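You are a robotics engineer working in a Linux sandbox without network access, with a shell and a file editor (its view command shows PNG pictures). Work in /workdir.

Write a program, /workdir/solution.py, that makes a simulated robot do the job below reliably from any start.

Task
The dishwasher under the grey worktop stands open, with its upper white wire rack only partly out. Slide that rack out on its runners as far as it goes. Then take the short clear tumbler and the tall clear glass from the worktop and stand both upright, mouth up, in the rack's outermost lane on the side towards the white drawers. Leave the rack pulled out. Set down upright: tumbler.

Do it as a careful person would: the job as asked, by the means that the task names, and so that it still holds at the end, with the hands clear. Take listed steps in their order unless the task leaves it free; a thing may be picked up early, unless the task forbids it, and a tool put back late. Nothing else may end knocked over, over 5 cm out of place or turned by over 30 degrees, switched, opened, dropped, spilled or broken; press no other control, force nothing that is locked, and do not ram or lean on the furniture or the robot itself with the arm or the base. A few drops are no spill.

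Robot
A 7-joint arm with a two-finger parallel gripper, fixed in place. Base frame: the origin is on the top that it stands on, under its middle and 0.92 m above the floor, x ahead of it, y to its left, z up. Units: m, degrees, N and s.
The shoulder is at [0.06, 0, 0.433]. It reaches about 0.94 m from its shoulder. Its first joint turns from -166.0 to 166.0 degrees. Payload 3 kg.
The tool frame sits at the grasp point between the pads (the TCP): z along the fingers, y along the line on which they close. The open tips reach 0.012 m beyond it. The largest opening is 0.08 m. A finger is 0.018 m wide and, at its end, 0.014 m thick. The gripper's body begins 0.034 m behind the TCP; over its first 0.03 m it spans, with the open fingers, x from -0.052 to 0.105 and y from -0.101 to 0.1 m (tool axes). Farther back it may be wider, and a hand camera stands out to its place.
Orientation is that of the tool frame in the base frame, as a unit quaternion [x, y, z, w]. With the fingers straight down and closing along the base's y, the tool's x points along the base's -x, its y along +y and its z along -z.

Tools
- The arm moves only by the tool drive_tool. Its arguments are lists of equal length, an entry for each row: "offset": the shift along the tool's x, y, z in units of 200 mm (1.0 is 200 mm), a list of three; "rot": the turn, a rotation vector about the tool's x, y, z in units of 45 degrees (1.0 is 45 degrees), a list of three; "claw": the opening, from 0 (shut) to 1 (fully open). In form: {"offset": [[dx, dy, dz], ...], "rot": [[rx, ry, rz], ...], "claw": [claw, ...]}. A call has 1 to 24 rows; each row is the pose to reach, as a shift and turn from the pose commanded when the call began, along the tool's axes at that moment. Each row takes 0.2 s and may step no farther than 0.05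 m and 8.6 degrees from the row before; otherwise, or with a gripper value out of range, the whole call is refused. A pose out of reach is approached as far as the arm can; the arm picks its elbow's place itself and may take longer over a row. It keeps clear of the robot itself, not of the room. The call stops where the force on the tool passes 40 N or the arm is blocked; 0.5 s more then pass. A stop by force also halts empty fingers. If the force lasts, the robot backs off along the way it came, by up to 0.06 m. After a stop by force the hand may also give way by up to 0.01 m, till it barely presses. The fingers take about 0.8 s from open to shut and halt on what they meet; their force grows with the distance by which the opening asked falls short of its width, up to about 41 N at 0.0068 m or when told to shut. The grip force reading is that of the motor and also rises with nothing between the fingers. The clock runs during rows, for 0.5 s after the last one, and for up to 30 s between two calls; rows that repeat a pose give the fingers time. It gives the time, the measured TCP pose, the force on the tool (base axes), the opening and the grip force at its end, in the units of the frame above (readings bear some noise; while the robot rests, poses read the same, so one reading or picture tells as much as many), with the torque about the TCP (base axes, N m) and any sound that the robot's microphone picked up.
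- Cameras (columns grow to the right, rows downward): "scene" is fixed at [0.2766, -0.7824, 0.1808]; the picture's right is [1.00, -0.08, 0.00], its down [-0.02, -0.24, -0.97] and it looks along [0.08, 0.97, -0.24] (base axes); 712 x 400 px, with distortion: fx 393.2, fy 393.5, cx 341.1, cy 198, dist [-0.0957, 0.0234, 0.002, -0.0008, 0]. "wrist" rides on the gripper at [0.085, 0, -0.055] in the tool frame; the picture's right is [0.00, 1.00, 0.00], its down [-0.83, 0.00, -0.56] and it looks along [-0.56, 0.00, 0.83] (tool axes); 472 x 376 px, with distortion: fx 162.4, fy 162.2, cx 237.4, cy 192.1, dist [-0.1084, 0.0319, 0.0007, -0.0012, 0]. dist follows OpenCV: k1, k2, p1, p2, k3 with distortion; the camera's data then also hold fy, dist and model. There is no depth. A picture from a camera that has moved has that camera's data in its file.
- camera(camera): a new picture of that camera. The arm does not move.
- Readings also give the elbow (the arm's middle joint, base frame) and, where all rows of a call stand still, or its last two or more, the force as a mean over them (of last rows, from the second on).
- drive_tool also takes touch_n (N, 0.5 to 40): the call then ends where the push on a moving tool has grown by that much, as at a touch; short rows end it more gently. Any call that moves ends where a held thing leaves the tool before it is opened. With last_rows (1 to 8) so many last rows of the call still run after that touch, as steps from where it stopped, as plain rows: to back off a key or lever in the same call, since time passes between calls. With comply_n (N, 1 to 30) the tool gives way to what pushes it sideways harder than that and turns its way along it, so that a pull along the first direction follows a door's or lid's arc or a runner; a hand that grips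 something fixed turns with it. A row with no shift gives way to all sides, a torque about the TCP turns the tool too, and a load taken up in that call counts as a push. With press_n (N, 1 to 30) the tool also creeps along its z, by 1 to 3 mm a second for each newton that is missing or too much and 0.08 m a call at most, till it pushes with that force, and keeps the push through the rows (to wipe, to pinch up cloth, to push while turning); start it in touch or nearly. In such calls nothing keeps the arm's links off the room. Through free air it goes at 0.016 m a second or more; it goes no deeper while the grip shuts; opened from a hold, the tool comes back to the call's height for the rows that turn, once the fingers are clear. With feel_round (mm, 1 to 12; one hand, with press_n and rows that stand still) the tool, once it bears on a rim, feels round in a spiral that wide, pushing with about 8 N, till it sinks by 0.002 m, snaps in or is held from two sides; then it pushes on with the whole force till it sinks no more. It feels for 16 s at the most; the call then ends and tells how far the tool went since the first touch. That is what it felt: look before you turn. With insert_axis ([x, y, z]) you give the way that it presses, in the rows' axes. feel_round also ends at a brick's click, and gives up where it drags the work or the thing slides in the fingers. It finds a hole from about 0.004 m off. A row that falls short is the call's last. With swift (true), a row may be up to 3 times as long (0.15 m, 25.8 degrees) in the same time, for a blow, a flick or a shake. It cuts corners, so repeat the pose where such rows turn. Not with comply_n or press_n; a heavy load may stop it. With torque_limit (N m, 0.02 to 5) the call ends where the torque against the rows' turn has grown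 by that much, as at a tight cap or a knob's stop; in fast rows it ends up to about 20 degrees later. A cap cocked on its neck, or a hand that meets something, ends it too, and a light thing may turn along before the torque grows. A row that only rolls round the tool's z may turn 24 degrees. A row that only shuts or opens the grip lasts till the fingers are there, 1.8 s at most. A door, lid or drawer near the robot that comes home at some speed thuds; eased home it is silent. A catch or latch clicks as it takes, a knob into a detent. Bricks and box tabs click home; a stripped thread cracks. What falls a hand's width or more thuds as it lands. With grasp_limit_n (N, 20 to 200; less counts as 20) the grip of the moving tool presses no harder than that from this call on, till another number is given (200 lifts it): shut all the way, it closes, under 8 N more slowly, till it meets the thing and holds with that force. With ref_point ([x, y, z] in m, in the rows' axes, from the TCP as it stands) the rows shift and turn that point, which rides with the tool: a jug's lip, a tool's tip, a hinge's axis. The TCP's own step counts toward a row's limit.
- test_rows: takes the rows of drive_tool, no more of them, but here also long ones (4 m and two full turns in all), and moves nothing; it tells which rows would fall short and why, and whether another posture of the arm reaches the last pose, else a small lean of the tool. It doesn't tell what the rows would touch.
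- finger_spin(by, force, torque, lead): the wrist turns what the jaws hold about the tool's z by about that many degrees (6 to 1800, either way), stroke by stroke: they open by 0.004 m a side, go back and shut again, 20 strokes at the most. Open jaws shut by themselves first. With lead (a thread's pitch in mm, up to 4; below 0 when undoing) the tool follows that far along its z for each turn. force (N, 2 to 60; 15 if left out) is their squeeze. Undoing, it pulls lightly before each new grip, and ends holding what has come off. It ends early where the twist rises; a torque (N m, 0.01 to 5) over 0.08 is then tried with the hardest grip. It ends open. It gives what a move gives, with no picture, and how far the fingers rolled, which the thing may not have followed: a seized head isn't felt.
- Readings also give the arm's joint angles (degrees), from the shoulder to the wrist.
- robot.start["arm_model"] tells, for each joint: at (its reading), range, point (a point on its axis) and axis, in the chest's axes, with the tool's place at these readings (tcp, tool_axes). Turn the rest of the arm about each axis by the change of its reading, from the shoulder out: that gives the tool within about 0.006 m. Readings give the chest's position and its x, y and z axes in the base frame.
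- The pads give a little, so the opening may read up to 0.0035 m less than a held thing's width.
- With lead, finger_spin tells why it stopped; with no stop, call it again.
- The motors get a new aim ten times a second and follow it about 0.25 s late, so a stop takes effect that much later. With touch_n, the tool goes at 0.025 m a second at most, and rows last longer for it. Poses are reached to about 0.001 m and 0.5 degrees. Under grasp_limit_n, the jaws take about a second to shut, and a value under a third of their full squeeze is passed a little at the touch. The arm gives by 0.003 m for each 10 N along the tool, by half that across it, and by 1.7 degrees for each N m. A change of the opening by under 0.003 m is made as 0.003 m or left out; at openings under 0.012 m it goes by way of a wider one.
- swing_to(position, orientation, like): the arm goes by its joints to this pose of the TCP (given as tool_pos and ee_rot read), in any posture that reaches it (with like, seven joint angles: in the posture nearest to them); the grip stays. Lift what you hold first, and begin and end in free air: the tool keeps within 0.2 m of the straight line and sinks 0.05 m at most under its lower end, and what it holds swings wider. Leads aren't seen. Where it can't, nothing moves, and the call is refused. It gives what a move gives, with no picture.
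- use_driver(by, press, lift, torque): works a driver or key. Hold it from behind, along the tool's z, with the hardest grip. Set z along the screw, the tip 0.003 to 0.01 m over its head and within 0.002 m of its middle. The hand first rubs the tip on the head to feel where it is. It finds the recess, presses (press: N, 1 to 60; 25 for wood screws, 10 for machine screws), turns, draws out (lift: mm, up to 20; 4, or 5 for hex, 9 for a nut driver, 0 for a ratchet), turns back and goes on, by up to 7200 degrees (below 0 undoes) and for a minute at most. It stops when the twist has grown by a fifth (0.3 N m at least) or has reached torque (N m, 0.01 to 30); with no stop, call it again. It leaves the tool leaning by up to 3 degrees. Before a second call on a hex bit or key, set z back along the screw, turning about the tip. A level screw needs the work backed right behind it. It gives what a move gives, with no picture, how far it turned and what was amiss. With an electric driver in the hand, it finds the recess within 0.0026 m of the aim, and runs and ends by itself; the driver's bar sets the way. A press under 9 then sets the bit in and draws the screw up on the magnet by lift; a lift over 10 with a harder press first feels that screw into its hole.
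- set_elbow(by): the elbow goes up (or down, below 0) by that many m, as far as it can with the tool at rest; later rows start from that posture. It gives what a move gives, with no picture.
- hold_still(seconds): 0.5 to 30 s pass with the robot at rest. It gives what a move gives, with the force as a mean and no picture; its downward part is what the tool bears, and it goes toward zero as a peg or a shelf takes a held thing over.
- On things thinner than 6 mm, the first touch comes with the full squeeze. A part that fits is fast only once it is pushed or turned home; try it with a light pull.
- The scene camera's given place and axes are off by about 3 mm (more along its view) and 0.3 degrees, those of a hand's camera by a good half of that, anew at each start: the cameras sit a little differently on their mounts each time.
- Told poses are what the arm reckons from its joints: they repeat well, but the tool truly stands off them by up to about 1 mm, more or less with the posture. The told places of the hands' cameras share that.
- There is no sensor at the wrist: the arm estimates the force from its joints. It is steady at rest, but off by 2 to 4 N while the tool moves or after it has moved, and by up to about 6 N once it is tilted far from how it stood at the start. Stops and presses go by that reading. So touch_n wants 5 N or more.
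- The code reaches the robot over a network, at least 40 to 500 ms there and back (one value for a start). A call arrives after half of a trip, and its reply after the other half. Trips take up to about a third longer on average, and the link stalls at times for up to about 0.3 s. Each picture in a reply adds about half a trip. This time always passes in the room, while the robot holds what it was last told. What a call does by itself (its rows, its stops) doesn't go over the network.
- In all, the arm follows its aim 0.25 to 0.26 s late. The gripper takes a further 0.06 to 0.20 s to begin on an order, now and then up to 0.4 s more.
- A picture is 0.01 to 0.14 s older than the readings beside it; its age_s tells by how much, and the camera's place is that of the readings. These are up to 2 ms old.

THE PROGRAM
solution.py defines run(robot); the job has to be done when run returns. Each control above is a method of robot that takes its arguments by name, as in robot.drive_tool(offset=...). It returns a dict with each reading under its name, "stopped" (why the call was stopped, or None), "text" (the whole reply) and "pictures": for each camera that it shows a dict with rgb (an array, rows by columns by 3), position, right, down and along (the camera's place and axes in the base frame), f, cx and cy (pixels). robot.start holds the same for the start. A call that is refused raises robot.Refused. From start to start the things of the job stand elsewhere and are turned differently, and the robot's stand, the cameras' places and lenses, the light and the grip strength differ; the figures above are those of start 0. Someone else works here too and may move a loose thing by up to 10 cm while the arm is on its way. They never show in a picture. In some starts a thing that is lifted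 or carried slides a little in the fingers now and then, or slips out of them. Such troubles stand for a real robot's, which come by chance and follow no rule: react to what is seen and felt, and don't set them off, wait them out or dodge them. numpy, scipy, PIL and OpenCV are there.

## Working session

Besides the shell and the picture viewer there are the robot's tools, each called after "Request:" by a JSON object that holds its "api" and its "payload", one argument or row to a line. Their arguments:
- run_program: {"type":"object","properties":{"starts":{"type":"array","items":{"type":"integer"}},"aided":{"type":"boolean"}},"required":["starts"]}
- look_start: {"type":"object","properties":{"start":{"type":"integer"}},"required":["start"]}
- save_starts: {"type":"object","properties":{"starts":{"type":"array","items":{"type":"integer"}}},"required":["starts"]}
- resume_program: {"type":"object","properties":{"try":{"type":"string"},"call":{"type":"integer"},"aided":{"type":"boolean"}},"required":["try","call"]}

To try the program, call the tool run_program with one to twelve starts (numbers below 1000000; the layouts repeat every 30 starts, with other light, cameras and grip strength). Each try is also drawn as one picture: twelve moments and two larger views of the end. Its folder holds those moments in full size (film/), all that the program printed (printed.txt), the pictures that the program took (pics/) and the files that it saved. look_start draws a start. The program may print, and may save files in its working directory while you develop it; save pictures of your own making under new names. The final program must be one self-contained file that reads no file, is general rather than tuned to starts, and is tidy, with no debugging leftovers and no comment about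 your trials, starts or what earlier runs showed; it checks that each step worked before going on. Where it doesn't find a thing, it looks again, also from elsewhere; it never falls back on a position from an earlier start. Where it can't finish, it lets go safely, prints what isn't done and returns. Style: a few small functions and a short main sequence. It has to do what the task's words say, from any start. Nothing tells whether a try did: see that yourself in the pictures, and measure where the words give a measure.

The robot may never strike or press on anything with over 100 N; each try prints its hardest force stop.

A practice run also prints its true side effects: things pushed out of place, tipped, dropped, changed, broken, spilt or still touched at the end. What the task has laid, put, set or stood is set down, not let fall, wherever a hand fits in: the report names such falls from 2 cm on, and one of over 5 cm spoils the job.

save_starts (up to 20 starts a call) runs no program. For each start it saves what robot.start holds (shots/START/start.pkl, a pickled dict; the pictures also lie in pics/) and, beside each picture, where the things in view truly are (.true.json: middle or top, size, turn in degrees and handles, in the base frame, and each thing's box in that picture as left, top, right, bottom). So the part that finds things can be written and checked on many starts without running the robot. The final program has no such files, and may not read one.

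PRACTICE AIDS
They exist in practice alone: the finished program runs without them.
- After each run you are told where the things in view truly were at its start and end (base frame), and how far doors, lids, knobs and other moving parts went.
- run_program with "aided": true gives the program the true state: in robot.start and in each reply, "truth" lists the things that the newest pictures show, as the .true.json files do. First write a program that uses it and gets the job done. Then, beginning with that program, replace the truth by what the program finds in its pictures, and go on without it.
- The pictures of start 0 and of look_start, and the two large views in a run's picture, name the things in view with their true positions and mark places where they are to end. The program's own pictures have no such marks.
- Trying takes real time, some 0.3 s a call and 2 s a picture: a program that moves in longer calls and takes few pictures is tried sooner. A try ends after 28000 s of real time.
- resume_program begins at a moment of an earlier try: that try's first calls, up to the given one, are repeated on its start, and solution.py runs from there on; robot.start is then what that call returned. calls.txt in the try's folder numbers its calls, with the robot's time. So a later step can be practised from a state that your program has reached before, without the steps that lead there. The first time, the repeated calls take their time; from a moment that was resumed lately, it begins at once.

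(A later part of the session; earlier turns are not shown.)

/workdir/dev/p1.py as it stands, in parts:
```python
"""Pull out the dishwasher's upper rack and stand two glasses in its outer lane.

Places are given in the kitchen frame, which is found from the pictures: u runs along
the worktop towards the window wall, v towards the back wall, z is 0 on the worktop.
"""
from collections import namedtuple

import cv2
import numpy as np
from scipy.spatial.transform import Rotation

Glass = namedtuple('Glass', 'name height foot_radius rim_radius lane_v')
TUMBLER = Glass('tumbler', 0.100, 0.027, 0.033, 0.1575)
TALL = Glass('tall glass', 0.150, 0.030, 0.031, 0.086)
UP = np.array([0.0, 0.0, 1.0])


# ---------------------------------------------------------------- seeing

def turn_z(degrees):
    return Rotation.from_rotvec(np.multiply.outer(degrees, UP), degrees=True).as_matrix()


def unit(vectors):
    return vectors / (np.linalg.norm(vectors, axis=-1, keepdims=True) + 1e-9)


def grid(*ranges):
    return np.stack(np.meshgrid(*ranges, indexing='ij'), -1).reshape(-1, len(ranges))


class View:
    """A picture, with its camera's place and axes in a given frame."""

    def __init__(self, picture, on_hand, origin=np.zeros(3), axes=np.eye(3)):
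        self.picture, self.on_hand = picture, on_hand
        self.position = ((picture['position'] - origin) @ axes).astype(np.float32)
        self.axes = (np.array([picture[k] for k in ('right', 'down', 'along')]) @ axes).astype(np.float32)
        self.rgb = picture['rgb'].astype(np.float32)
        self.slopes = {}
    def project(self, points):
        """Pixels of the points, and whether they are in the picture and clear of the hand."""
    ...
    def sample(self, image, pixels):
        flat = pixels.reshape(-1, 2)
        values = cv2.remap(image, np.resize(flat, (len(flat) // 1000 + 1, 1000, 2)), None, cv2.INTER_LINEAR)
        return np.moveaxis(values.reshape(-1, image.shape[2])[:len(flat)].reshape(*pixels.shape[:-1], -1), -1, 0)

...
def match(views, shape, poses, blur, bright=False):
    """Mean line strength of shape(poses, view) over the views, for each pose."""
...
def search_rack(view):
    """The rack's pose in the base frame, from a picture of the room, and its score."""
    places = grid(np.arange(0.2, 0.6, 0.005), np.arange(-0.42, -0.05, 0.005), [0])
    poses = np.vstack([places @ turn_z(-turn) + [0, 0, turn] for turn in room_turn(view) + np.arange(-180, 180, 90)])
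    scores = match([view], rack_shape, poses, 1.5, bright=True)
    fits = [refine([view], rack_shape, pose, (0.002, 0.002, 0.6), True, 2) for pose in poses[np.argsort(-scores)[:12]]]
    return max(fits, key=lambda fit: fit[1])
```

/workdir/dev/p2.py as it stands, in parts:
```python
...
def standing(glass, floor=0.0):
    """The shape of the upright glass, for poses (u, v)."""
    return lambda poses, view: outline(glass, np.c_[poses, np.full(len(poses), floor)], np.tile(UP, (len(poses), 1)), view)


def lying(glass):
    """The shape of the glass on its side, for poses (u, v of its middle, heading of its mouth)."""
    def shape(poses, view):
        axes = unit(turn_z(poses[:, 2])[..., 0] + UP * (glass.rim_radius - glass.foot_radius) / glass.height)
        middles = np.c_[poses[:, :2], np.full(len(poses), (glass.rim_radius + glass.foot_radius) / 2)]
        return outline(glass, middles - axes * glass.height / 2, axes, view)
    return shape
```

View /workdir/pics/a.png

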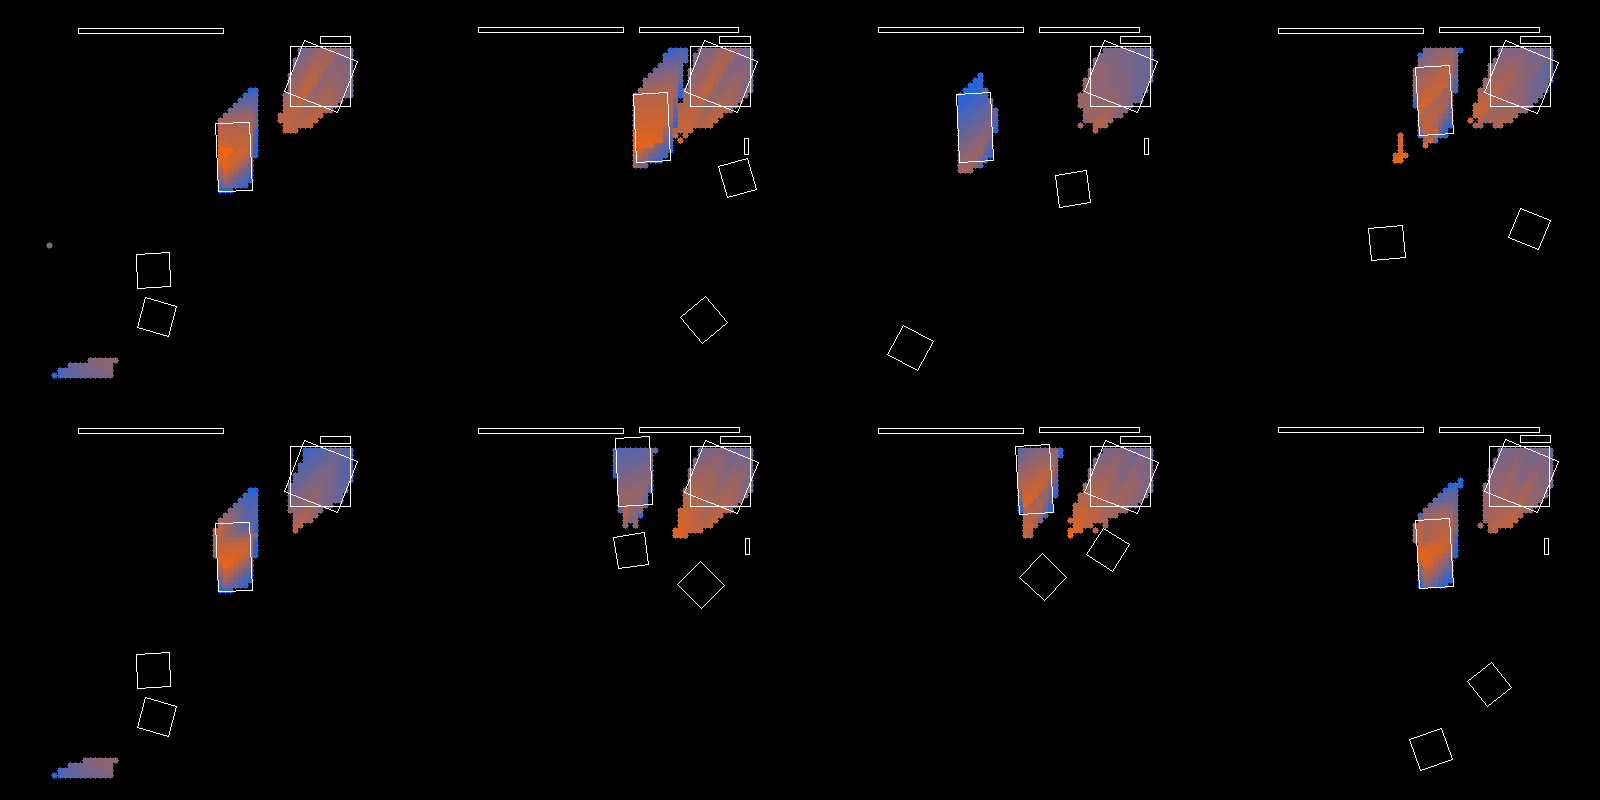

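```bash
cd /workdir/dev; python3 - <<'E'
s=open('p1.py').read()
head_end=s.index('# ---------------------------------------------------------------- seeing')
see=s[head_end:]+open('p2.py').read()
head='''"""Pull out the dishwasher's upper rack and stand two glasses in its outer lane.

Places are in the kitchen frame, which is found from the pictures: u runs along the
worktop towards the window wall, v towards the back wall, and z is 0 on the worktop.
"""
from collections import namedtuple

import cv2
import numpy as np
from scipy.spatial.transform import Rotation

Glass = namedtuple('Glass', 'name height foot_radius rim_radius lane_v most_lean')
Hold = namedtuple('Hold', 'glass foot lean')     # the foot in the tool frame; the tool's lean on the glass

# Each glass's spot in the lane lies between two of the pegs on the rack's side.
TUMBLER = Glass('tumbler', 0.100, 0.027, 0.033, -0.1025, 10)
TALL = Glass('tall glass', 0.150, 0.030, 0.031, -0.174, 30)

FRONT, WALL = 0.10, 0.36                         # the worktop's front edge (v) and the window wall (u)
RAIL_OUT = -0.26                                 # v of the rack's front rail at its end stop
RAIL_GRIP_U, RAIL_Z = -0.11, -0.255
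LANE_U, PEG_TOP, RACK_FLOOR = -0.1895, -0.224, -0.346
CRUISE = 0.25                                    # a height clear of all that stands on the worktop
CLEAR_RACK, CLEAR_GLASS = 0.2, 0.3               # least scores of a sighting
UP = np.array([0.0, 0.0, 1.0])

# The open hand, its camera and the wrist, as balls (x, y, z, radius) in the tool frame.
HAND = np.array(
    [(0, y, z, r) for y in np.linspace(-0.08, 0.08, 9) for z, r in ((-0.056, 0.024), (-0.09, 0.032))]
    + [(0, s * y, z, r) for s in (-1, 1) for y, z, r in ((0.05, 0.002, 0.012), (0.05, -0.012, 0.012), (0.058, -0.025, 0.014))]
    + [(0.09, 0, -0.063, 0.022), (0.06, 0, -0.08, 0.015), (-0.032, 0, -0.063, 0.026)]
    + [(0, 0, z, 0.048) for z in (-0.14, -0.19, -0.24)])


class Trouble(Exception):
    """A step did not work."""


'''
open('a_head.py','w').write(head); open('b_see.py','w').write(see)
E
cat >> b_see.py <<'E'


def shape_of(glass, pose):
    return standing(glass) if len(pose) == 2 else lying(glass)


def find_standing(views, glass, places):
    scores = match(views, standing(glass), places, 1.3)
    return refine(views, standing(glass), places[scores.argmax()], (0.0015, 0.0015))


def find_lying(views, glass, places):
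    poses = np.vstack([np.c_[places, np.full(len(places), heading)] for heading in range(0, 360, 12)])
    best = poses[np.argsort(-match(views, lying(glass), poses, 2.0))[:8]]
    return max((refine(views, lying(glass), pose, (0.003, 0.003, 3), reach=2)
                for pose in np.vstack([best, best + [0, 0, 180]])), key=lambda fit: fit[1])


def coloured_things(views):
    """Top points of the coloured things on the grey worktop: what looks coloured from every side."""
    heights = np.arange(0.03, 0.23, 0.01)
    points = grid(np.arange(-0.25, WALL, 0.01), np.arange(FRONT, 0.76, 0.01), heights).reshape(-1, len(heights), 3)
    sightings, plain = 0, False
    for view in views:
        pixels, seen = view.project(points)
        red, _, blue = view.sample(np.log(cv2.GaussianBlur(view.rgb, (0, 0), 1) + 8), pixels)
        sightings = sightings + seen
        plain = plain | (seen & (abs(red - blue - np.median((red - blue)[seen])) < 0.25))
    solid = (sightings >= 3) & ~plain
    solid &= solid.cumsum(1) > 0.5 * np.arange(1, len(heights) + 1)
    return np.c_[points[:, 0, :2], (solid * heights).max(1)][solid.any(1)]
E
cat > c_arm.py <<'E'


# ---------------------------------------------------------------- moving

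def tool(heading=0, lean=0, roll=0):
    """Fingers down; the wrist leans towards the camera by lean and towards -v by roll."""
    pitch = Rotation.from_euler('y', -lean, degrees=True).as_matrix()
    return Rotation.from_euler('x', roll, degrees=True).as_matrix() @ turn_z(heading) @ np.diag([-1.0, 1, -1]) @ pitch


class Arm:
    """The robot, moved and read in the kitchen frame."""

    def __init__(self, robot):
        self.robot, self.state = robot, robot.start
        self.origin, self.axes = np.zeros(3), np.eye(3)
        self.claw, self.hold = 1.0, None

    @property
    def place(self):
        return (self.state['tool_pos'] - self.origin) @ self.axes

    @property
    def attitude(self):
        return self.axes.T @ Rotation.from_quat(self.state['ee_rot']).as_matrix()

    @property
    def force(self):
        return self.state['wrist_force'] @ self.axes

    def anchor(self, rack, rail_v=0.0):
        """Move the frame so that the rack at this pose stands square, with its front rail at rail_v."""
        self.origin = self.origin + self.axes @ (rack * [1, 1, 0] - turn_z(rack[2])[:, 1] * rail_v)
        self.axes = self.axes @ turn_z(rack[2])

    def look(self, camera='wrist'):
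        picture = self.robot.camera(camera=camera)['pictures'][camera]
        return View(picture, camera == 'wrist', self.origin, self.axes)

    def drive(self, shift, turn, parts, **options):
        """Go through these parts of a shift and turn, in tool axes. Tells whether it ran to its end."""
        self.state = self.robot.drive_tool(offset=np.outer(parts, shift / 0.2).tolist(),
                                           rot=np.outer(parts, turn / 45).tolist(),
                                           claw=[self.claw] * len(parts), **options)
        if self.hold and ('left the tool' in (self.state['stopped'] or '') or self.state['grip_width'] < 0.05):
            name, self.hold = self.hold.glass.name, None
            raise Trouble(f'the {name} slipped out of the fingers')
        return not self.state['stopped']

    def try_move(self, place, attitude=None, step=0.04, **options):
        """Go straight to a pose. Tells whether nothing stopped the hand."""
        attitude = self.attitude if attitude is None else attitude
        for _ in range(12):
            shift = (place - self.place) @ self.attitude
            turn = Rotation.from_matrix(self.attitude.T @ attitude).as_rotvec(degrees=True)
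            rows = int(max(np.linalg.norm(shift) / step, np.linalg.norm(turn) / 7)) + 1
            if not self.drive(shift, turn, np.arange(1, min(rows, 24) + 1) / rows, **options):
                return False
            if rows <= 24:
                return True
        return False

    def move(self, place, attitude=None, step=0.04):
        if not self.try_move(place, attitude, step) or np.linalg.norm(self.place - place) > 0.01:
            raise Trouble(f'the hand did not get to {np.round(place, 2)}')

    def nudge(self, shift):
        """A short step; gives the force at rest after it."""
        self.drive(shift @ self.attitude, np.zeros(3), np.ones(3))
        return self.force

    def set_claw(self, claw, **options):
        self.claw = claw
        self.drive(np.zeros(3), np.zeros(3), np.ones(6), **options)
        return self.state['grip_width']

    def rise(self, height):
        self.move(self.place + UP * max(0, height - self.place[2]))

    def untwist(self):
        """In free air: bring the elbow back over the shoulder, where the joints have the most room."""
        joints = self.state['joint angles']
        if abs(joints[2]) > 25:
            x, y, _ = self.state['tool_pos']
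            back = -(self.axes @ self.attitude)[:, 0]
            bearing = np.degrees(np.arctan2(y, x - 0.06))
            wrist = (bearing - np.degrees(np.arctan2(back[1], back[0])) + 225) % 360 - 225
            self.state = self.robot.swing_to(position=self.state['tool_pos'], orientation=self.state['ee_rot'],
                                             like=[bearing, 5, 0, 140, 0, 35, wrist])

    def park(self):
        """Go over the worktop's front edge, from the rack or from the worktop."""
        if self.place[2] < 0:
            self.rise(-0.1)
            self.move([0.02, -0.14, 0.1], tool())
        else:
            self.rise(CRUISE)
        self.move([0.08, 0.02, 0.3], tool())
        self.untwist()

    def go_down_to_rack(self):
        self.move([0.0, -0.12, 0.12], tool())
        self.move([-0.08, -0.16, -0.06], tool())


# ---------------------------------------------------------------- the rack

def find_rack(arm):
    """Find the rack in the room, then from close by, and set the kitchen frame on it."""
    arm.rise(0.3)
    pose, score = search_rack(arm.look('scene'))
    for bearing in (0, 45, -45):
        if score < 2 * CLEAR_RACK:
            arm.move(turn_z(bearing) @ [0.45, 0, 0.35], tool(bearing))
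            pose, score = max((pose, score), search_rack(arm.look()), key=lambda fit: fit[1])
    if score < CLEAR_RACK:
        raise Trouble('the rack was not found')
    arm.anchor(pose)
    arm.move([0.02, 0.0, 0.3], tool())
    arm.untwist()
    arm.anchor(refine([arm.look()], rack_shape, np.zeros(3), (0.004, 0.004, 0.25), True, 6)[0])
    arm.go_down_to_rack()
    arm.anchor(see_rack(arm))


def see_rack(arm):
    """The rack's pose from close by, wherever it is on its runners."""
    poses = grid(np.arange(-0.008, 0.009, 0.002), np.arange(-0.4, 0.05, 0.002), [0])
    for place in ([-0.08, -0.16, -0.06], [-0.06, -0.12, 0.0], [-0.1, -0.2, 0.0]):
        arm.move(place, tool())
        views = [arm.look()]
        best = poses[match(views, rack_shape, poses, 1.5, bright=True).argmax()]
        pose, score = refine(views, rack_shape, best, (0.001, 0.001, 0.2), True)
        if score > CLEAR_RACK:
            return pose
    raise Trouble('the rack was not seen from close by')


def rail_attitude(v):
    """Near the worktop the wrist leans away from its edge."""
    return tool(roll=np.interp(v, [-0.24, -0.10, 0], [0, 25, 30]))


def draw_rail(arm, rail_v):
    """Pull on the gripped rail. Tells whether it came up against the end stop."""
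    for v in np.arange(-0.04, RAIL_OUT + 0.01, -0.04):
        if v < rail_v and not arm.try_move([RAIL_GRIP_U, v, RAIL_Z], rail_attitude(v), step=0.008):
            break
    step = np.array([0, -0.002, 0])
    drag = min(arm.nudge(step)[1], 20)
    for _ in range(60):
        if arm.state['grip_width'] < 0.003:
            break
        if arm.nudge(step)[1] > drag + 10:
            return True
    return False


def pull_rack(arm):
    """Take the rack by its front rail and slide it out as far as it goes."""
    rail_v = 0.0
    for _ in range(3):
        rail, attitude = np.array([RAIL_GRIP_U, rail_v + 0.002, RAIL_Z]), rail_attitude(rail_v)
        arm.claw = 0.5
        arm.move(rail - 0.18 * attitude[:, 2], attitude)
        arm.move(rail - 0.05 * attitude[:, 2])
        gripped = arm.try_move(rail, step=0.008) and arm.set_claw(0.0, grasp_limit_n=20) > 0.003
        at_stop = gripped and draw_rail(arm, rail_v)
        left_at = arm.place[1]
        arm.set_claw(0.5)
        arm.move(arm.place - 0.1 * arm.attitude[:, 2], step=0.02)
        arm.claw = 1.0
        pose = see_rack(arm)
        rail_v = pose[1]
        if at_stop and abs(rail_v - left_at) < 0.012:
            return arm.anchor(pose, RAIL_OUT)
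    raise Trouble('the rack did not stay at its end stop')
E
cat > d_job.py <<'E'


# ---------------------------------------------------------------- the worktop

class Worktop:
    """Where the glasses and the other things on the worktop were last seen."""

    def __init__(self):
        self.glasses, self.views, self.things = {}, [], np.zeros((0, 3))

    def survey(self, arm, glasses, shift=0.0):
        """Look the worktop over from four places."""
        self.views = []
        for u, v, lean in ((0.05, 0.22, -20), (0.05, 0.56, -20), (0.2, 0.56, 0), (0.2, 0.22, 0)):
            arm.move([u - shift, v - shift, 0.32], tool(0, lean))
            self.views.append(arm.look())
        self.things = coloured_things(self.views)
        places = grid(np.arange(-0.3, WALL - 0.025, 0.005), np.arange(FRONT, 0.76, 0.005))
        fits = {glass: find_standing(self.views, glass, places) for glass in glasses}
        self.glasses = {}
        for glass in sorted(glasses, key=lambda glass: -fits[glass][1]):
            free = self.apart(places, glass)
            pose, score = find_standing(self.views, glass, free)
            if score < CLEAR_GLASS + 0.05:
                pose, score = max((pose, score), find_lying(self.views, glass, free[::3]), key=lambda fit: fit[1])
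            if score > 0.7 * CLEAR_GLASS:
                self.glasses[glass] = pose

    def apart(self, places, glass):
        """Those of the places that the other glass leaves free."""
        for other, pose in self.glasses.items():
            if other != glass:
                places = places[np.linalg.norm(places - pose[:2], axis=1) > 0.055]
        return places

    def look_again(self, arm, glass):
        """Bring the glasses' places up to date. Tells whether this one is where it was."""
        view, before = arm.look(), self.glasses[glass]
        self.things = coloured_things(self.views + [view])
        around = grid(*[np.arange(-0.13, 0.13, 0.004)] * 2)
        for each in sorted(self.glasses, key=lambda each: each != glass):
            pose = self.glasses[each]
            places = self.apart(pose[:2] + around, each)
            pose, score = find_standing([view], each, places) if len(pose) == 2 else find_lying([view], each, places[::2])
            if score > CLEAR_GLASS:
                self.glasses[each] = pose
            elif each == glass:
                del self.glasses[glass]
                raise Trouble(f'the {glass.name} is no longer where it was seen')
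        return np.linalg.norm(self.glasses[glass][:2] - before[:2]) < 0.007

    def obstacles(self, glass):
        """Top points of all but this glass."""
        points = [self.things]
        ring = turn_z(np.arange(0, 360, 15))[..., 0]
        for other, pose in self.glasses.items():
            if other != glass and len(pose) == 2:
                points.append([*pose, other.height] + other.rim_radius * ring)
            elif other != glass:
                for along in np.linspace(-0.5, 0.5, 5) * other.height:
                    points.append([*pose[:2], 2 * other.rim_radius] + along * turn_z(pose[2])[:, 0] + other.rim_radius * ring)
        return np.vstack(points)


def gap(places, attitude, balls, obstacles):
    """The least gap from the balls to the wall and the obstacles, with the tool at these places."""
    centres = np.reshape(places, (-1, 1, 3)) + balls[:, :3] @ attitude.T
    offsets = centres[:, :, None] - obstacles
    offsets[..., 2] = np.maximum(offsets[..., 2], 0)
    nearest = np.linalg.norm(offsets, axis=-1).min(-1, initial=1.0)
    return (np.minimum(nearest, WALL - centres[..., 0]) - balls[:, 3]).min()


def with_glass(hold):
    """The balls of the hand and of the glass in it."""
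    glass, axis = hold.glass, tool(0, hold.lean).T @ UP
    ups = np.linspace(0.015, glass.height - 0.015, 5)
    return np.vstack([HAND, [[*(hold.foot + up * axis), glass.rim_radius] for up in ups]])


def grips(glass, pose):
    """Ways to take the glass, as (cost, place, attitude, hold): by the rim, or if it lies, by its side."""
    if len(pose) == 2:
        for lean, heading in grid([0, 10, 20, 30], np.arange(-90, 136, 15)):
            height, attitude = glass.height - 0.025 + 0.0004 * lean, tool(heading, lean)
            cost = 0.0003 * lean + 0.00002 * abs(heading) + 0.006 * (lean > glass.most_lean)
            yield cost, np.r_[pose, height], attitude, Hold(glass, -height * UP @ attitude, lean)
    else:
        axis, attitude = turn_z(pose[2])[:, 0], tool(pose[2] + 180)
        for up in np.linspace(max(0.06, glass.height / 2), glass.height - 0.03, 3):
            place = np.r_[pose[:2], glass.rim_radius + 0.005] + (up - glass.height / 2) * axis
            yield 0.05 * up, place, attitude, Hold(glass, np.array([-up, 0, 0.005]), -90)


def plan_grip(worktop, glass):
    """The simplest grip that leaves room round the hand."""
    obstacles = worktop.obstacles(glass)
    options = [(gap(place, attitude, HAND, obstacles), cost, place, attitude, hold)
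               for cost, place, attitude, hold in grips(glass, worktop.glasses[glass])]
    options = [option for option in options if option[0] > 0]
    if not options:
        raise Trouble(f'there is no room for the hand at the {glass.name}')
    return max(options, key=lambda option: min(option[0], 0.02) - option[1])[2:]


def pick_up(arm, worktop, glass):
    """Close in on the glass for as long as it stays put, and grip it."""
    for _ in range(8):
        place, attitude, hold = plan_grip(worktop, glass)
        arm.rise(CRUISE)
        arm.move([np.clip(place[0], -0.08, WALL - 0.08), place[1], CRUISE], attitude)
        if not worktop.look_again(arm, glass):
            continue
        place, attitude, hold = plan_grip(worktop, glass)
        arm.move([*place[:2], 0.21], attitude)
        arm.move(place + 0.065 * UP)
        planned_for = worktop.glasses[glass]
        if not worktop.look_again(arm, glass):
            continue
        place[:2] += (worktop.glasses[glass] - planned_for)[:2]
        arm.move(place + 0.05 * UP)
        if not arm.try_move(place, step=0.005, touch_n=12):
            continue
        if 0.05 < arm.set_claw(0.0, grasp_limit_n=200) < 0.072:
            arm.hold = hold
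            return
        arm.set_claw(1.0)
    raise Trouble(f'the {glass.name} could not be gripped')


def carry_off(arm, worktop):
    """Lift the glass over what is in its way and take it out past the worktop's edge."""
    start, balls, obstacles = arm.place, with_glass(arm.hold), worktop.obstacles(arm.hold.glass)
    routes = []
    for lift, u in grid(np.arange(0.04, 0.25, 0.02), np.arange(-0.06, 0.17, 0.04)):
        lifted = start + [-0.01 * (start[0] > WALL - 0.06), 0, lift]
        outside = np.array([u, -0.06, lifted[2]])
        way = np.linspace(lifted, outside, 25)
        room = min(gap(way, arm.attitude, balls, obstacles), gap(way[2:], arm.attitude, balls, obstacles) - 0.005, 0.02)
        routes.append((room - 0.03 * lift - 0.001 * abs(u - start[0]), lifted, outside))
    _, lifted, outside = max(routes, key=lambda route: route[0])
    arm.move(lifted, step=0.02)
    arm.move(outside, step=0.03)


def lower(arm, spot):
    """Lower the glass's foot over a spot until something bears it. Gives the foot's height."""
    foot = arm.attitude @ arm.hold.foot
    place, attitude, rest = spot - foot, arm.attitude, arm.force
    for _ in range(30):
        arm.try_move(place - 0.006 * UP, attitude, step=0.002, touch_n=8)
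        push = arm.nudge(-0.002 * UP) - rest
        if push[2] > 3:
            push = arm.nudge(-0.0015 * UP) - rest
        sideways = np.linalg.norm(push[:2])
        if push[2] > max(7, sideways):
            return (arm.place + foot)[2]
        if arm.place[2] < place[2] - 0.007:
            break
        if sideways > 5:
            give = np.r_[push[:2] / sideways * 0.001, 0]
            arm.nudge(give)
            place = place + give
    raise Trouble(f'the {arm.hold.glass.name} found no firm stand')


def let_go(arm):
    """Open round a glass that stands, and draw the hand off it."""
    arm.nudge(0.0015 * UP)
    arm.hold = None
    arm.set_claw(1.0)
    away = UP if arm.attitude[2, 2] < -0.5 else -arm.attitude[:, 2]
    arm.move(arm.place + 0.07 * away, step=0.01)


def set_on_worktop(arm, worktop):
    """Stand the held glass on a free spot near the worktop's front."""
    hold, obstacles = arm.hold, worktop.obstacles(arm.hold.glass)
    heading = -90 if hold.lean < -45 else 0
    attitude = tool(heading, hold.lean)
    foot = attitude @ hold.foot
    spot = max(grid(np.arange(0, 0.21, 0.02), [FRONT + 0.07], [0]),
               key=lambda spot: min(gap(spot - foot, attitude, with_glass(hold), obstacles), 0.08) - 0.1 * abs(spot[0] - 0.1))
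    arm.rise(0.15)
    arm.move([0.05, -0.06, 0.2])
    arm.move(arm.place, tool(heading))
    arm.move([spot[0], 0.03, 0.2], attitude)
    arm.move(spot - foot + 0.04 * UP, step=0.02)
    lower(arm, spot)
    let_go(arm)
    arm.move(arm.place + 0.15 * UP)
    worktop.glasses[hold.glass] = spot[:2]


def set_in_lane(arm):
    """Feel the glass down between the lane's pegs and tines until the rack's floor bears it."""
    glass, attitude = arm.hold.glass, tool(0, arm.hold.lean)
    foot = attitude @ arm.hold.foot
    spot = np.array([LANE_U, glass.lane_v, RACK_FLOOR])
    arm.move([-0.05, -0.17, 0.06], attitude, step=0.03)
    arm.untwist()
    arm.move([LANE_U, -0.17, PEG_TOP + 0.05] - foot, step=0.03)
    arm.move([*spot[:2], PEG_TOP + 0.03] - foot, step=0.02)
    for _ in range(8):
        height = lower(arm, spot)
        if height < RACK_FLOOR + 0.03:
            return let_go(arm)
        spot[0] += 0.003 if height > PEG_TOP - 0.008 else -0.003
        arm.nudge(0.006 * UP)
        arm.move([*spot[:2], height + 0.008] - foot)
    raise Trouble(f'the {glass.name} did not go down into the lane')


def stands_in_lane(arm, glass):
    """Look into the lane from two places for the upright glass."""
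    views = []
    for place in ([-0.10, -0.18, -0.06], [-0.12, -0.12, -0.04]):
        arm.move(place, tool())
        views.append(arm.look())
    _, score = refine(views, standing(glass, RACK_FLOOR), np.array([LANE_U, glass.lane_v]), (0.002, 0.002), reach=5)
    return score > 0.1


def recover(arm, worktop):
    """After a trouble: set down what is held, open the hand and go back over the worktop."""
    if arm.hold:
        if arm.place[2] < 0:
            arm.rise(-0.03)
        set_on_worktop(arm, worktop)
    arm.set_claw(1.0)
    worktop.glasses = {}


def stow(arm, worktop, glass, left):
    """Take the glass from the worktop to its spot in the lane. Tells whether it stands there."""
    for attempt in range(6):
        try:
            arm.park()
            if glass not in worktop.glasses:
                worktop.survey(arm, left, 0.04 * (attempt % 2))
            if glass not in worktop.glasses:
                raise Trouble(f'the {glass.name} was not found on the worktop')
            pick_up(arm, worktop, glass)
            carry_off(arm, worktop)
            if not 0 <= arm.hold.lean <= glass.most_lean:
                set_on_worktop(arm, worktop)
                continue
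            set_in_lane(arm)
            del worktop.glasses[glass]
            return stands_in_lane(arm, glass)
        except Trouble as trouble:
            print(f'Trying again: {trouble}.')
            recover(arm, worktop)
    return False


def run(robot):
    arm, worktop = Arm(robot), Worktop()
    not_done = {'rack': 'the rack is not pulled out'}
    not_done.update({glass: f'the {glass.name} is not seen standing in the lane' for glass in (TUMBLER, TALL)})
    try:
        find_rack(arm)
        pull_rack(arm)
        del not_done['rack']
        for glass in (TUMBLER, TALL):
            if stow(arm, worktop, glass, [each for each in (TUMBLER, TALL) if each in not_done]):
                del not_done[glass]
    except (Trouble, robot.Refused) as trouble:
        print(f'Stopped: {trouble}.')
    print('Not done: ' + '; '.join(not_done.values()) + '.' if not_done else 'Done.')
E
cat > z_dev.py <<'E'


import pickle, sys, traceback
_run = run
class _Spy:
    def __init__(s, robot):
        s.r, s.start, s.Refused, s.log, s.f, s.arm = robot, robot.start, robot.Refused, [], open('trace.txt', 'w'), None
        s.n = 0
    def __getattr__(s, name):
        def call(**kw):
            r = getattr(s.r, name)(**kw); a = _ARMS[-1]; s.n += 1
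            st = [f.name for f in traceback.extract_stack() if f.name not in ('call', 'drive', 'try_move', 'run', 'move', '<module>', 'stow')]
            tag = '>'.join(st[-2:])
            if name == 'camera':
                s.log.append(dict(tag=tag, n=s.n, cam=kw['camera'], pic=dict(r['pictures'][kw['camera']]), truth=r.get('truth'), pose=(a.place, a.attitude), o=a.origin, K=a.axes, hold=a.hold and (a.hold.glass.name, a.hold.foot, a.hold.lean)))
                print(s.n, 'CAM', tag, file=s.f, flush=True)
            elif 'tool_pos' in r:
                x = ''
                if a.hold:
                    A = Rotation.from_quat(r['ee_rot']).as_matrix()
                    for t in r.get('truth') or []:
                        if a.hold.glass.name in t['name'] and 'centre' in t:
                            x = 'inhand %s tilt %s' % (((np.array(t['centre']) - r['tool_pos']) @ A * 1e3).round(1), t.get('tilt'))
                print(s.n, tag, 't', r['time_s'], ((r['tool_pos'] - a.origin) @ a.axes).round(4), 'F', (r['wrist_force'] @ a.axes).round(1), 'w', r['grip_width'], r['gripper_force'], np.round(r['joint angles']).astype(int), x, (r['stopped'] or '')[:70], *[l for l in r['text'].split('\n') if 'sound' in l.lower() or 'heard' in l.lower()], file=s.f, flush=True)
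            return r
        return call
_ARMS = []
_init = Arm.__init__
def _init2(self, robot):
    _init(self, robot); _ARMS.append(self)
Arm.__init__ = _init2
_refine = refine
def refine(views, shape, pose, steps, bright=False, reach=3):
    r = _refine(views, shape, pose, steps, bright, reach)
    st = [f.name for f in traceback.extract_stack()]
    if 'search_rack' not in st and 'find_lying' not in st: print('   fit', st[-3], st[-2], r[0].round(4), round(float(r[1]), 2), file=_SPY[-1].f, flush=True)
    return r
_SPY = []
_plan = plan_grip
def plan_grip(worktop, glass):
    r = _plan(worktop, glass)
    print('   plan', glass.name, worktop.glasses[glass].round(3), 'lean', r[2].lean, 'hd', round(np.degrees(np.arctan2(-r[1][0, 1], r[1][1, 1]))), 'gap', round(gap(r[0], r[1], HAND, worktop.obstacles(glass)), 3), file=_SPY[-1].f, flush=True)
    return r
def run(robot):
    np.set_printoptions(precision=4, suppress=True, linewidth=200)
    spy = _Spy(robot); _SPY.append(spy)
    try: _run(spy)
    finally: pickle.dump(spy.log, open('log.pkl', 'wb'))
E
cat > build.sh <<'E'
cd /workdir/dev; cat a_head.py b_see.py c_arm.py d_job.py > final.py
if [ "$1" = final ]; then cp final.py ../solution.py; else cat final.py z_dev.py > ../solution.py; fi
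python3 -c "import ast;ast.parse(open('/workdir/solution.py').read())"; wc -l final.py
E
sh build.sh
```

```text
693 final.py
```

Request:
{"api": "run_program", "payload": {
  "starts": [16,29],
  "aided": true
}}

```text
start 16: the program ran to its end; ended at 52 s after 30 calls; force stops 0; side effects: none; picture: runs/010_start16/film.png
truly, at the start (base frame, m): upper dishwasher rack middle [-0.028, 0.442, -0.32], slid to 0.18 (shut 0.0, open 0.44); plain tumbler middle [-0.107, 0.401, 0.05], turned -178.0 degrees; tall glass middle [-0.014, 0.408, 0.075], turned 75.0 degrees; dishwasher water valve middle [0.303, 0.728, 0.109], turned to 180.0 degrees (shut 0.0, open 180.0)
truly, at the end (base frame, m): upper dishwasher rack middle [0.232, 0.442, -0.32], slid to 0.44 (shut 0.0, open 0.44); plain tumbler middle [-0.107, 0.401, 0.05], turned -178.0 degrees; upper rack glass lane top [0.23, 0.252, -0.346], turned 90.0 degrees; tall glass middle [-0.014, 0.408, 0.075], turned 75.0 degrees; upper spray arm middle [0.23, 0.443, -0.378], turned to -0.0 degrees (shut 0.0, open 360.0); dishwasher door middle [0.322, 0.444, -0.55], turned to 49.0 degrees (shut 0.0, open 88.0); detergent flap middle [0.275, 0.474, -0.528], turned to -0.0 degrees (shut 0.0, open 100.0)
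truly, parts that move: upper dishwasher rack slides from 0 (shut) to 440 (open) mm: 180 at the start, 180 to 440 on the way, 440 at the end; dishwasher water valve turns from 0 (shut) to 180 (open) degrees: 180 at the start, 180 to 180 on the way, 180 at the end; upper spray arm turns from 0 (shut) to 360 (open) degrees: 0 at the start, 0 to 0 on the way, -0 at the end; detergent flap turns from 0 (shut) to 100 (open) degrees: -0 at the start, -0 to -0 on the way, -0 at the end; dishwasher door turns from 0 (shut) to 88 (open) degrees: 49 at the start, 49 to 49 on the way, 49 at the end; bottle pull-out drawer slides from 0 (shut) to 420 (open) mm: 0 at the start, 0 to 0 on the way, 0 at the end
Stopped: the hand did not get to [-0.11 -0.26 -0.15].
Not done: the rack is not pulled out; the tumbler is not seen standing in the lane; the tall glass is not seen standing in the lane.

start 29: the program ran to its end; ended at 47 s after 32 calls; force stops 0; side effects: none; picture: runs/010_start29/film.png
truly, at the start (base frame, m): upper dishwasher rack middle [0.392, 0.028, -0.32], slid to 0.18 (shut 0.0, open 0.44); plain tumbler middle [0.652, 0.008, 0.05], turned -49.0 degrees; upper rack glass lane top [0.202, 0.03, -0.346], turned 0.0 degrees; tall glass middle [0.719, 0.292, 0.075], turned -74.0 degrees; pink pot holder pad middle [0.735, 0.355, 0.375], its own corners [[0.746, 0.491, 0.376], [0.734, 0.349, 0.239], [0.745, 0.222, 0.373], [0.737, 0.356, 0.516]], 10% lying open; blue slotted block middle [0.548, 0.393, 0.093], turned 3.0 degrees; dishwasher water valve middle [0.678, -0.303, 0.109], turned to 180.0 degrees (shut 0.0, open 180.0)
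truly, at the end (base frame, m): upper dishwasher rack middle [0.392, -0.232, -0.32], slid to 0.44 (shut 0.0, open 0.44); plain tumbler middle [0.652, 0.008, 0.05], turned -49.0 degrees; upper rack glass lane top [0.202, -0.23, -0.346], turned 0.0 degrees; tall glass middle [0.719, 0.292, 0.075], turned -74.0 degrees; upper spray arm middle [0.393, -0.23, -0.378], turned to -0.0 degrees (shut 0.0, open 360.0); dishwasher door middle [0.394, -0.322, -0.55], turned to 49.0 degrees (shut 0.0, open 88.0); detergent flap middle [0.424, -0.275, -0.528], turned to -0.0 degrees (shut 0.0, open 100.0)
truly, parts that move: upper dishwasher rack slides from 0 (shut) to 440 (open) mm: 180 at the start, 179.4 to 440 on the way, 440 at the end; dishwasher water valve turns from 0 (shut) to 180 (open) degrees: 180 at the start, 180 to 180 on the way, 180 at the end; upper spray arm turns from 0 (shut) to 360 (open) degrees: 0 at the start, 0 to 0 on the way, -0 at the end; detergent flap turns from 0 (shut) to 100 (open) degrees: -0 at the start, -0 to -0 on the way, -0 at the end; dishwasher door turns from 0 (shut) to 88 (open) degrees: 49 at the start, 49 to 49 on the way, 49 at the end; bottle pull-out drawer slides from 0 (shut) to 420 (open) mm: 0 at the start, 0 to 0 on the way, 0 at the end
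Stopped: the hand did not get to [-0.11 -0.26 -0.16].
Not done: the rack is not pulled out; the tumbler is not seen standing in the lane; the tall glass is not seen standing in the lane.
```

```bash
cd /workdir; cut -c1-170 runs/010_start29/trace.txt
```

```text
1 find_rack>rise t 1.0 [0.5553 0.0651 0.3   ] F [1.8 0.9 0.1] w 0.0801 0.1 [  7   3   0 136   0  41   8]  
2 CAM find_rack>look
3 _run_code>find_rack t 4.8 [0.0196 0.0004 0.3004] F [1.3 1.7 0.6] w 0.0801 0.1 [-10 -11 -18 152  -6  38 -24]  
4 CAM find_rack>look
   fit run find_rack [-0.0104 -0.0034  0.0375] 0.74
5 find_rack>go_down_to_rack t 6.9 [ 0.0002 -0.1199  0.1197] F [ 0.3  1.  -0.3] w 0.0801 0.1 [-28  26 -12 141  22  14 -60]  
6 find_rack>go_down_to_rack t 8.7 [-0.0799 -0.1595 -0.0602] F [0.4 1.2 1.3] w 0.0801 0.1 [-53  57   3 128  23  -5 -74]  
7 find_rack>see_rack t 9.5 [-0.0804 -0.1593 -0.0603] F [-0.1  1.5  0.8] w 0.0801 0.1 [-53  57   3 128  23  -5 -74]  
8 CAM see_rack>look
   fit find_rack see_rack [0.0006 0.001  0.    ] 0.71
9 _run_code>pull_rack t 11.5 [-0.1097 -0.0885 -0.0981] F [-1.4  1.4  1. ] w 0.04 0.0 [-64  62   6 121  22  25 -81]  
10 _run_code>pull_rack t 12.9 [-0.1102 -0.0223 -0.2122] F [-0.7  0.6  1.1] w 0.04 0.1 [-63  82   9 111  22  15 -82]  
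11 _run_code>pull_rack t 14.9 [-0.1093  0.0019 -0.2539] F [-0.8 -0.5  1. ] w 0.04 0.1 [-62  89  10 105  22  13 -81]  
12 pull_rack>set_claw t 17.9 [-0.11   -0.0006 -0.254 ] F [-1.7 -4.   3.6] w 0.014 19.4 [-62  89  10 105  22  12 -82]  
13 pull_rack>draw_rail t 19.5 [-0.1096 -0.0334 -0.2537] F [-0.1  9.2 10.1] w 0.0137 17.4 [-62  89   8 102  21  15 -81]  
14 pull_rack>draw_rail t 21.3 [-0.1093 -0.0809 -0.2533] F [-0.7  8.4 14.6] w 0.0126 17.0 [-63  89   6  98  20  18 -81]  
15 pull_rack>draw_rail t 22.9 [-0.1092 -0.1216 -0.2536] F [ 1.   9.8 18.1] w 0.0115 17.8 [-62  89   5  94  19  16 -80]  
16 pull_rack>draw_rail t 24.5 [-0.109  -0.1597 -0.254 ] F [ 4.2  9.8 16.7] w 0.0098 16.5 [-61  90   3  92  19  11 -79]  
17 pull_rack>draw_rail t 26.4 [-0.1093 -0.201  -0.255 ] F [ 7.3  8.3 14. ] w 0.0078 16.5 [-60  91   1  89  19   6 -78]  
18 pull_rack>draw_rail t 28.0 [-0.1096 -0.2395 -0.2559] F [10.1  9.5 14.5] w 0.0062 19.4 [-59  94  -1  84  18   3 -77]  
19 draw_rail>nudge t 29.2 [-0.1096 -0.2418 -0.2554] F [ 9.4  9.  14.9] w 0.0059 18.5 [-59  94  -1  84  18   3 -77]  
20 draw_rail>nudge t 30.4 [-0.1096 -0.2442 -0.2555] F [ 9.1  8.9 14.7] w 0.0059 19.2 [-58  94  -1  83  20   4 -78]  
21 draw_rail>nudge t 31.6 [-0.1099 -0.2456 -0.2555] F [ 9.3  9.2 14.7] w 0.0059 18.0 [-58  94  -1  83  20   4 -78]  
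22 draw_rail>nudge t 32.8 [-0.1097 -0.2476 -0.2557] F [ 9.5  9.2 14.6] w 0.0059 18.7 [-58  94  -2  82  20   4 -78]  
23 draw_rail>nudge t 34.0 [-0.1098 -0.2499 -0.2558] F [ 9.1  9.3 13.5] w 0.0059 18.5 [-58  94  -2  82  20   5 -78]  
24 draw_rail>nudge t 35.2 [-0.1099 -0.2527 -0.2557] F [ 9.4  8.7 13. ] w 0.0059 18.8 [-59  94  -2  81  20   5 -78]  
25 draw_rail>nudge t 36.4 [-0.1098 -0.2538 -0.2557] F [ 9.9  9.4 13. ] w 0.0059 18.4 [-59  94  -2  81  20   5 -78]  
26 draw_rail>nudge t 37.6 [-0.1097 -0.2561 -0.2557] F [ 9.2  8.4 12.3] w 0.0059 18.6 [-59  94  -2  81  20   6 -78]  
27 draw_rail>nudge t 38.8 [-0.1096 -0.2575 -0.2558] F [ 8.9  9.5 13.5] w 0.0059 18.5 [-59  94  -2  80  20   6 -78]  
28 draw_rail>nudge t 40.0 [-0.1098 -0.2583 -0.2558] F [ 9.4 12.3 15. ] w 0.0059 19.0 [-59  94  -2  80  20   6 -78]  
29 draw_rail>nudge t 41.2 [-0.1099 -0.2583 -0.2558] F [ 9.5 16.5 17. ] w 0.0059 19.2 [-59  94  -2  80  20   6 -78]  
30 draw_rail>nudge t 42.4 [-0.1099 -0.2583 -0.2558] F [10.3 21.1 19. ] w 0.0062 19.0 [-59  94  -2  80  20   6 -78]  
31 pull_rack>set_claw t 45.4 [-0.1098 -0.2582 -0.2558] F [0.9 1.4 0.4] w 0.04 0.0 [-59  94  -2  80  20   6 -78]  
32 _run_code>pull_rack t 47.2 [-0.116  -0.2663 -0.1607] F [ 1.   0.6 -0.1] w 0.04 0.0 [-60  77  -2 100  20   4 -79]  
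```

```bash
cd /workdir/dev; python3 - <<'E'
s=open('c_arm.py').read()
s=s.replace("""        if not self.try_move(place, attitude, step) or np.linalg.norm(self.place - place) > 0.01:
            raise Trouble(f'the hand did not get to {np.round(place, 2)}')
""","""        \"\"\"Go to a pose through free air, and check that the hand is there.\"\"\"
        attitude = self.attitude if attitude is None else attitude
        for tolerance in (0.002, 0.003, 0.01):
            if not self.try_move(place, attitude, step):
                break
            if np.linalg.norm(self.place - place) < tolerance:
                return
        raise Trouble(f'the hand did not get to {np.round(place, 2)}')
""")
s=s.replace("""        if v < rail_v and not arm.try_move([RAIL_GRIP_U, v, RAIL_Z], rail_attitude(v), step=0.008):
""","""        u, _, z = arm.place
        if v < rail_v and not arm.try_move([u, v, z], rail_attitude(v), step=0.008):
""")
open('c_arm.py','w').write(s)
s=open('z_dev.py').read()
s=s.replace("('call', 'drive',","('_run_code', 'call', 'drive',")
open('z_dev.py','w').write(s)
E
sh build.sh
```

```text
700 final.py
```

Request:
{"api": "run_program", "payload": {
  "starts": [16,29],
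  "aided": true
}}

```text
start 16: the program ran to its end; ended at 225 s after 134 calls; force stops 0; side effects: own tumbler tipped; own tumbler was dropped, not set down; picture: runs/011_start16/film.png
truly, at the start (base frame, m): upper dishwasher rack middle [-0.028, 0.442, -0.32], slid to 0.18 (shut 0.0, open 0.44); plain tumbler middle [-0.107, 0.401, 0.05], turned -178.0 degrees; tall glass middle [-0.014, 0.408, 0.075], turned 75.0 degrees; dishwasher water valve middle [0.303, 0.728, 0.109], turned to 180.0 degrees (shut 0.0, open 180.0)
truly, at the end (base frame, m): upper dishwasher rack middle [0.232, 0.442, -0.32], slid to 0.44 (shut 0.0, open 0.44); plain tumbler middle [-0.064, 0.327, 0.03], turned -145.0 degrees; upper rack glass lane top [0.23, 0.252, -0.346], turned 90.0 degrees; tall glass middle [-0.013, 0.407, 0.075], turned 77.0 degrees; dishwasher water valve middle [0.303, 0.728, 0.109], turned to 180.0 degrees (shut 0.0, open 180.0)
truly, parts that move: upper dishwasher rack slides from 0 (shut) to 440 (open) mm: 180 at the start, 180 to 440 on the way, 440 at the end; dishwasher water valve turns from 0 (shut) to 180 (open) degrees: 180 at the start, 180 to 180 on the way, 180 at the end; upper spray arm turns from 0 (shut) to 360 (open) degrees: 0 at the start, 0 to 0 on the way, -0 at the end; detergent flap turns from 0 (shut) to 100 (open) degrees: -0 at the start, -0 to -0 on the way, -0 at the end; dishwasher door turns from 0 (shut) to 88 (open) degrees: 49 at the start, 49 to 49 on the way, 49 at the end; bottle pull-out drawer slides from 0 (shut) to 420 (open) mm: 0 at the start, 0 to 0 on the way, 0 at the end
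Trying again: the hand did not get to [0.2  0.56 0.32].
Trying again: the tumbler slipped out of the fingers.
Trying again: there is no room for the hand at the tumbler.
Trying again: the hand did not get to [-0.08  0.03  0.25].
Trying again: the hand did not get to [0.08 0.02 0.3 ].
Trying again: the hand did not get to [0.08 0.02 0.3 ].
Trying again: the hand did not get to [0.08 0.02 0.3 ].
Trying again: the hand did not get to [0.08 0.02 0.3 ].
Trying again: the hand did not get to [0.08 0.02 0.3 ].
Trying again: the hand did not get to [0.08 0.02 0.3 ].
Trying again: the hand did not get to [0.08 0.02 0.3 ].
Trying again: the hand did not get to [0.08 0.02 0.3 ].
Not done: the tumbler is not seen standing in the lane; the tall glass is not seen standing in the lane.

start 29: the program ran to its end; ended at 182 s after 106 calls; force stops 0; side effects: none; picture: runs/011_start29/film.png
truly, at the start (base frame, m): upper dishwasher rack middle [0.392, 0.028, -0.32], slid to 0.18 (shut 0.0, open 0.44); plain tumbler middle [0.652, 0.008, 0.05], turned -49.0 degrees; upper rack glass lane top [0.202, 0.03, -0.346], turned 0.0 degrees; tall glass middle [0.719, 0.292, 0.075], turned -74.0 degrees; pink pot holder pad middle [0.735, 0.355, 0.375], its own corners [[0.746, 0.491, 0.376], [0.734, 0.349, 0.239], [0.745, 0.222, 0.373], [0.737, 0.356, 0.516]], 10% lying open; blue slotted block middle [0.548, 0.393, 0.093], turned 3.0 degrees; dishwasher water valve middle [0.678, -0.303, 0.109], turned to 180.0 degrees (shut 0.0, open 180.0)
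truly, at the end (base frame, m): upper dishwasher rack middle [0.392, -0.232, -0.32], slid to 0.44 (shut 0.0, open 0.44); plain tumbler middle [0.205, -0.301, -0.296], turned -49.0 degrees; upper rack glass lane top [0.202, -0.23, -0.346], turned 0.0 degrees; tall glass middle [0.205, -0.374, -0.271], turned -74.0 degrees; upper spray arm middle [0.393, -0.23, -0.378], turned to -0.0 degrees (shut 0.0, open 360.0); dishwasher water valve middle [0.678, -0.303, 0.109], turned to 180.0 degrees (shut 0.0, open 180.0)
truly, parts that move: upper dishwasher rack slides from 0 (shut) to 440 (open) mm: 180 at the start, 179.3 to 440 on the way, 440 at the end; dishwasher water valve turns from 0 (shut) to 180 (open) degrees: 180 at the start, 180 to 180 on the way, 180 at the end; upper spray arm turns from 0 (shut) to 360 (open) degrees: 0 at the start, 0 to 0 on the way, -0 at the end; detergent flap turns from 0 (shut) to 100 (open) degrees: -0 at the start, -0 to -0 on the way, -0 at the end; dishwasher door turns from 0 (shut) to 88 (open) degrees: 49 at the start, 49 to 49 on the way, 49 at the end; bottle pull-out drawer slides from 0 (shut) to 420 (open) mm: 0 at the start, 0 to 0 on the way, 0 at the end
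Done.
```

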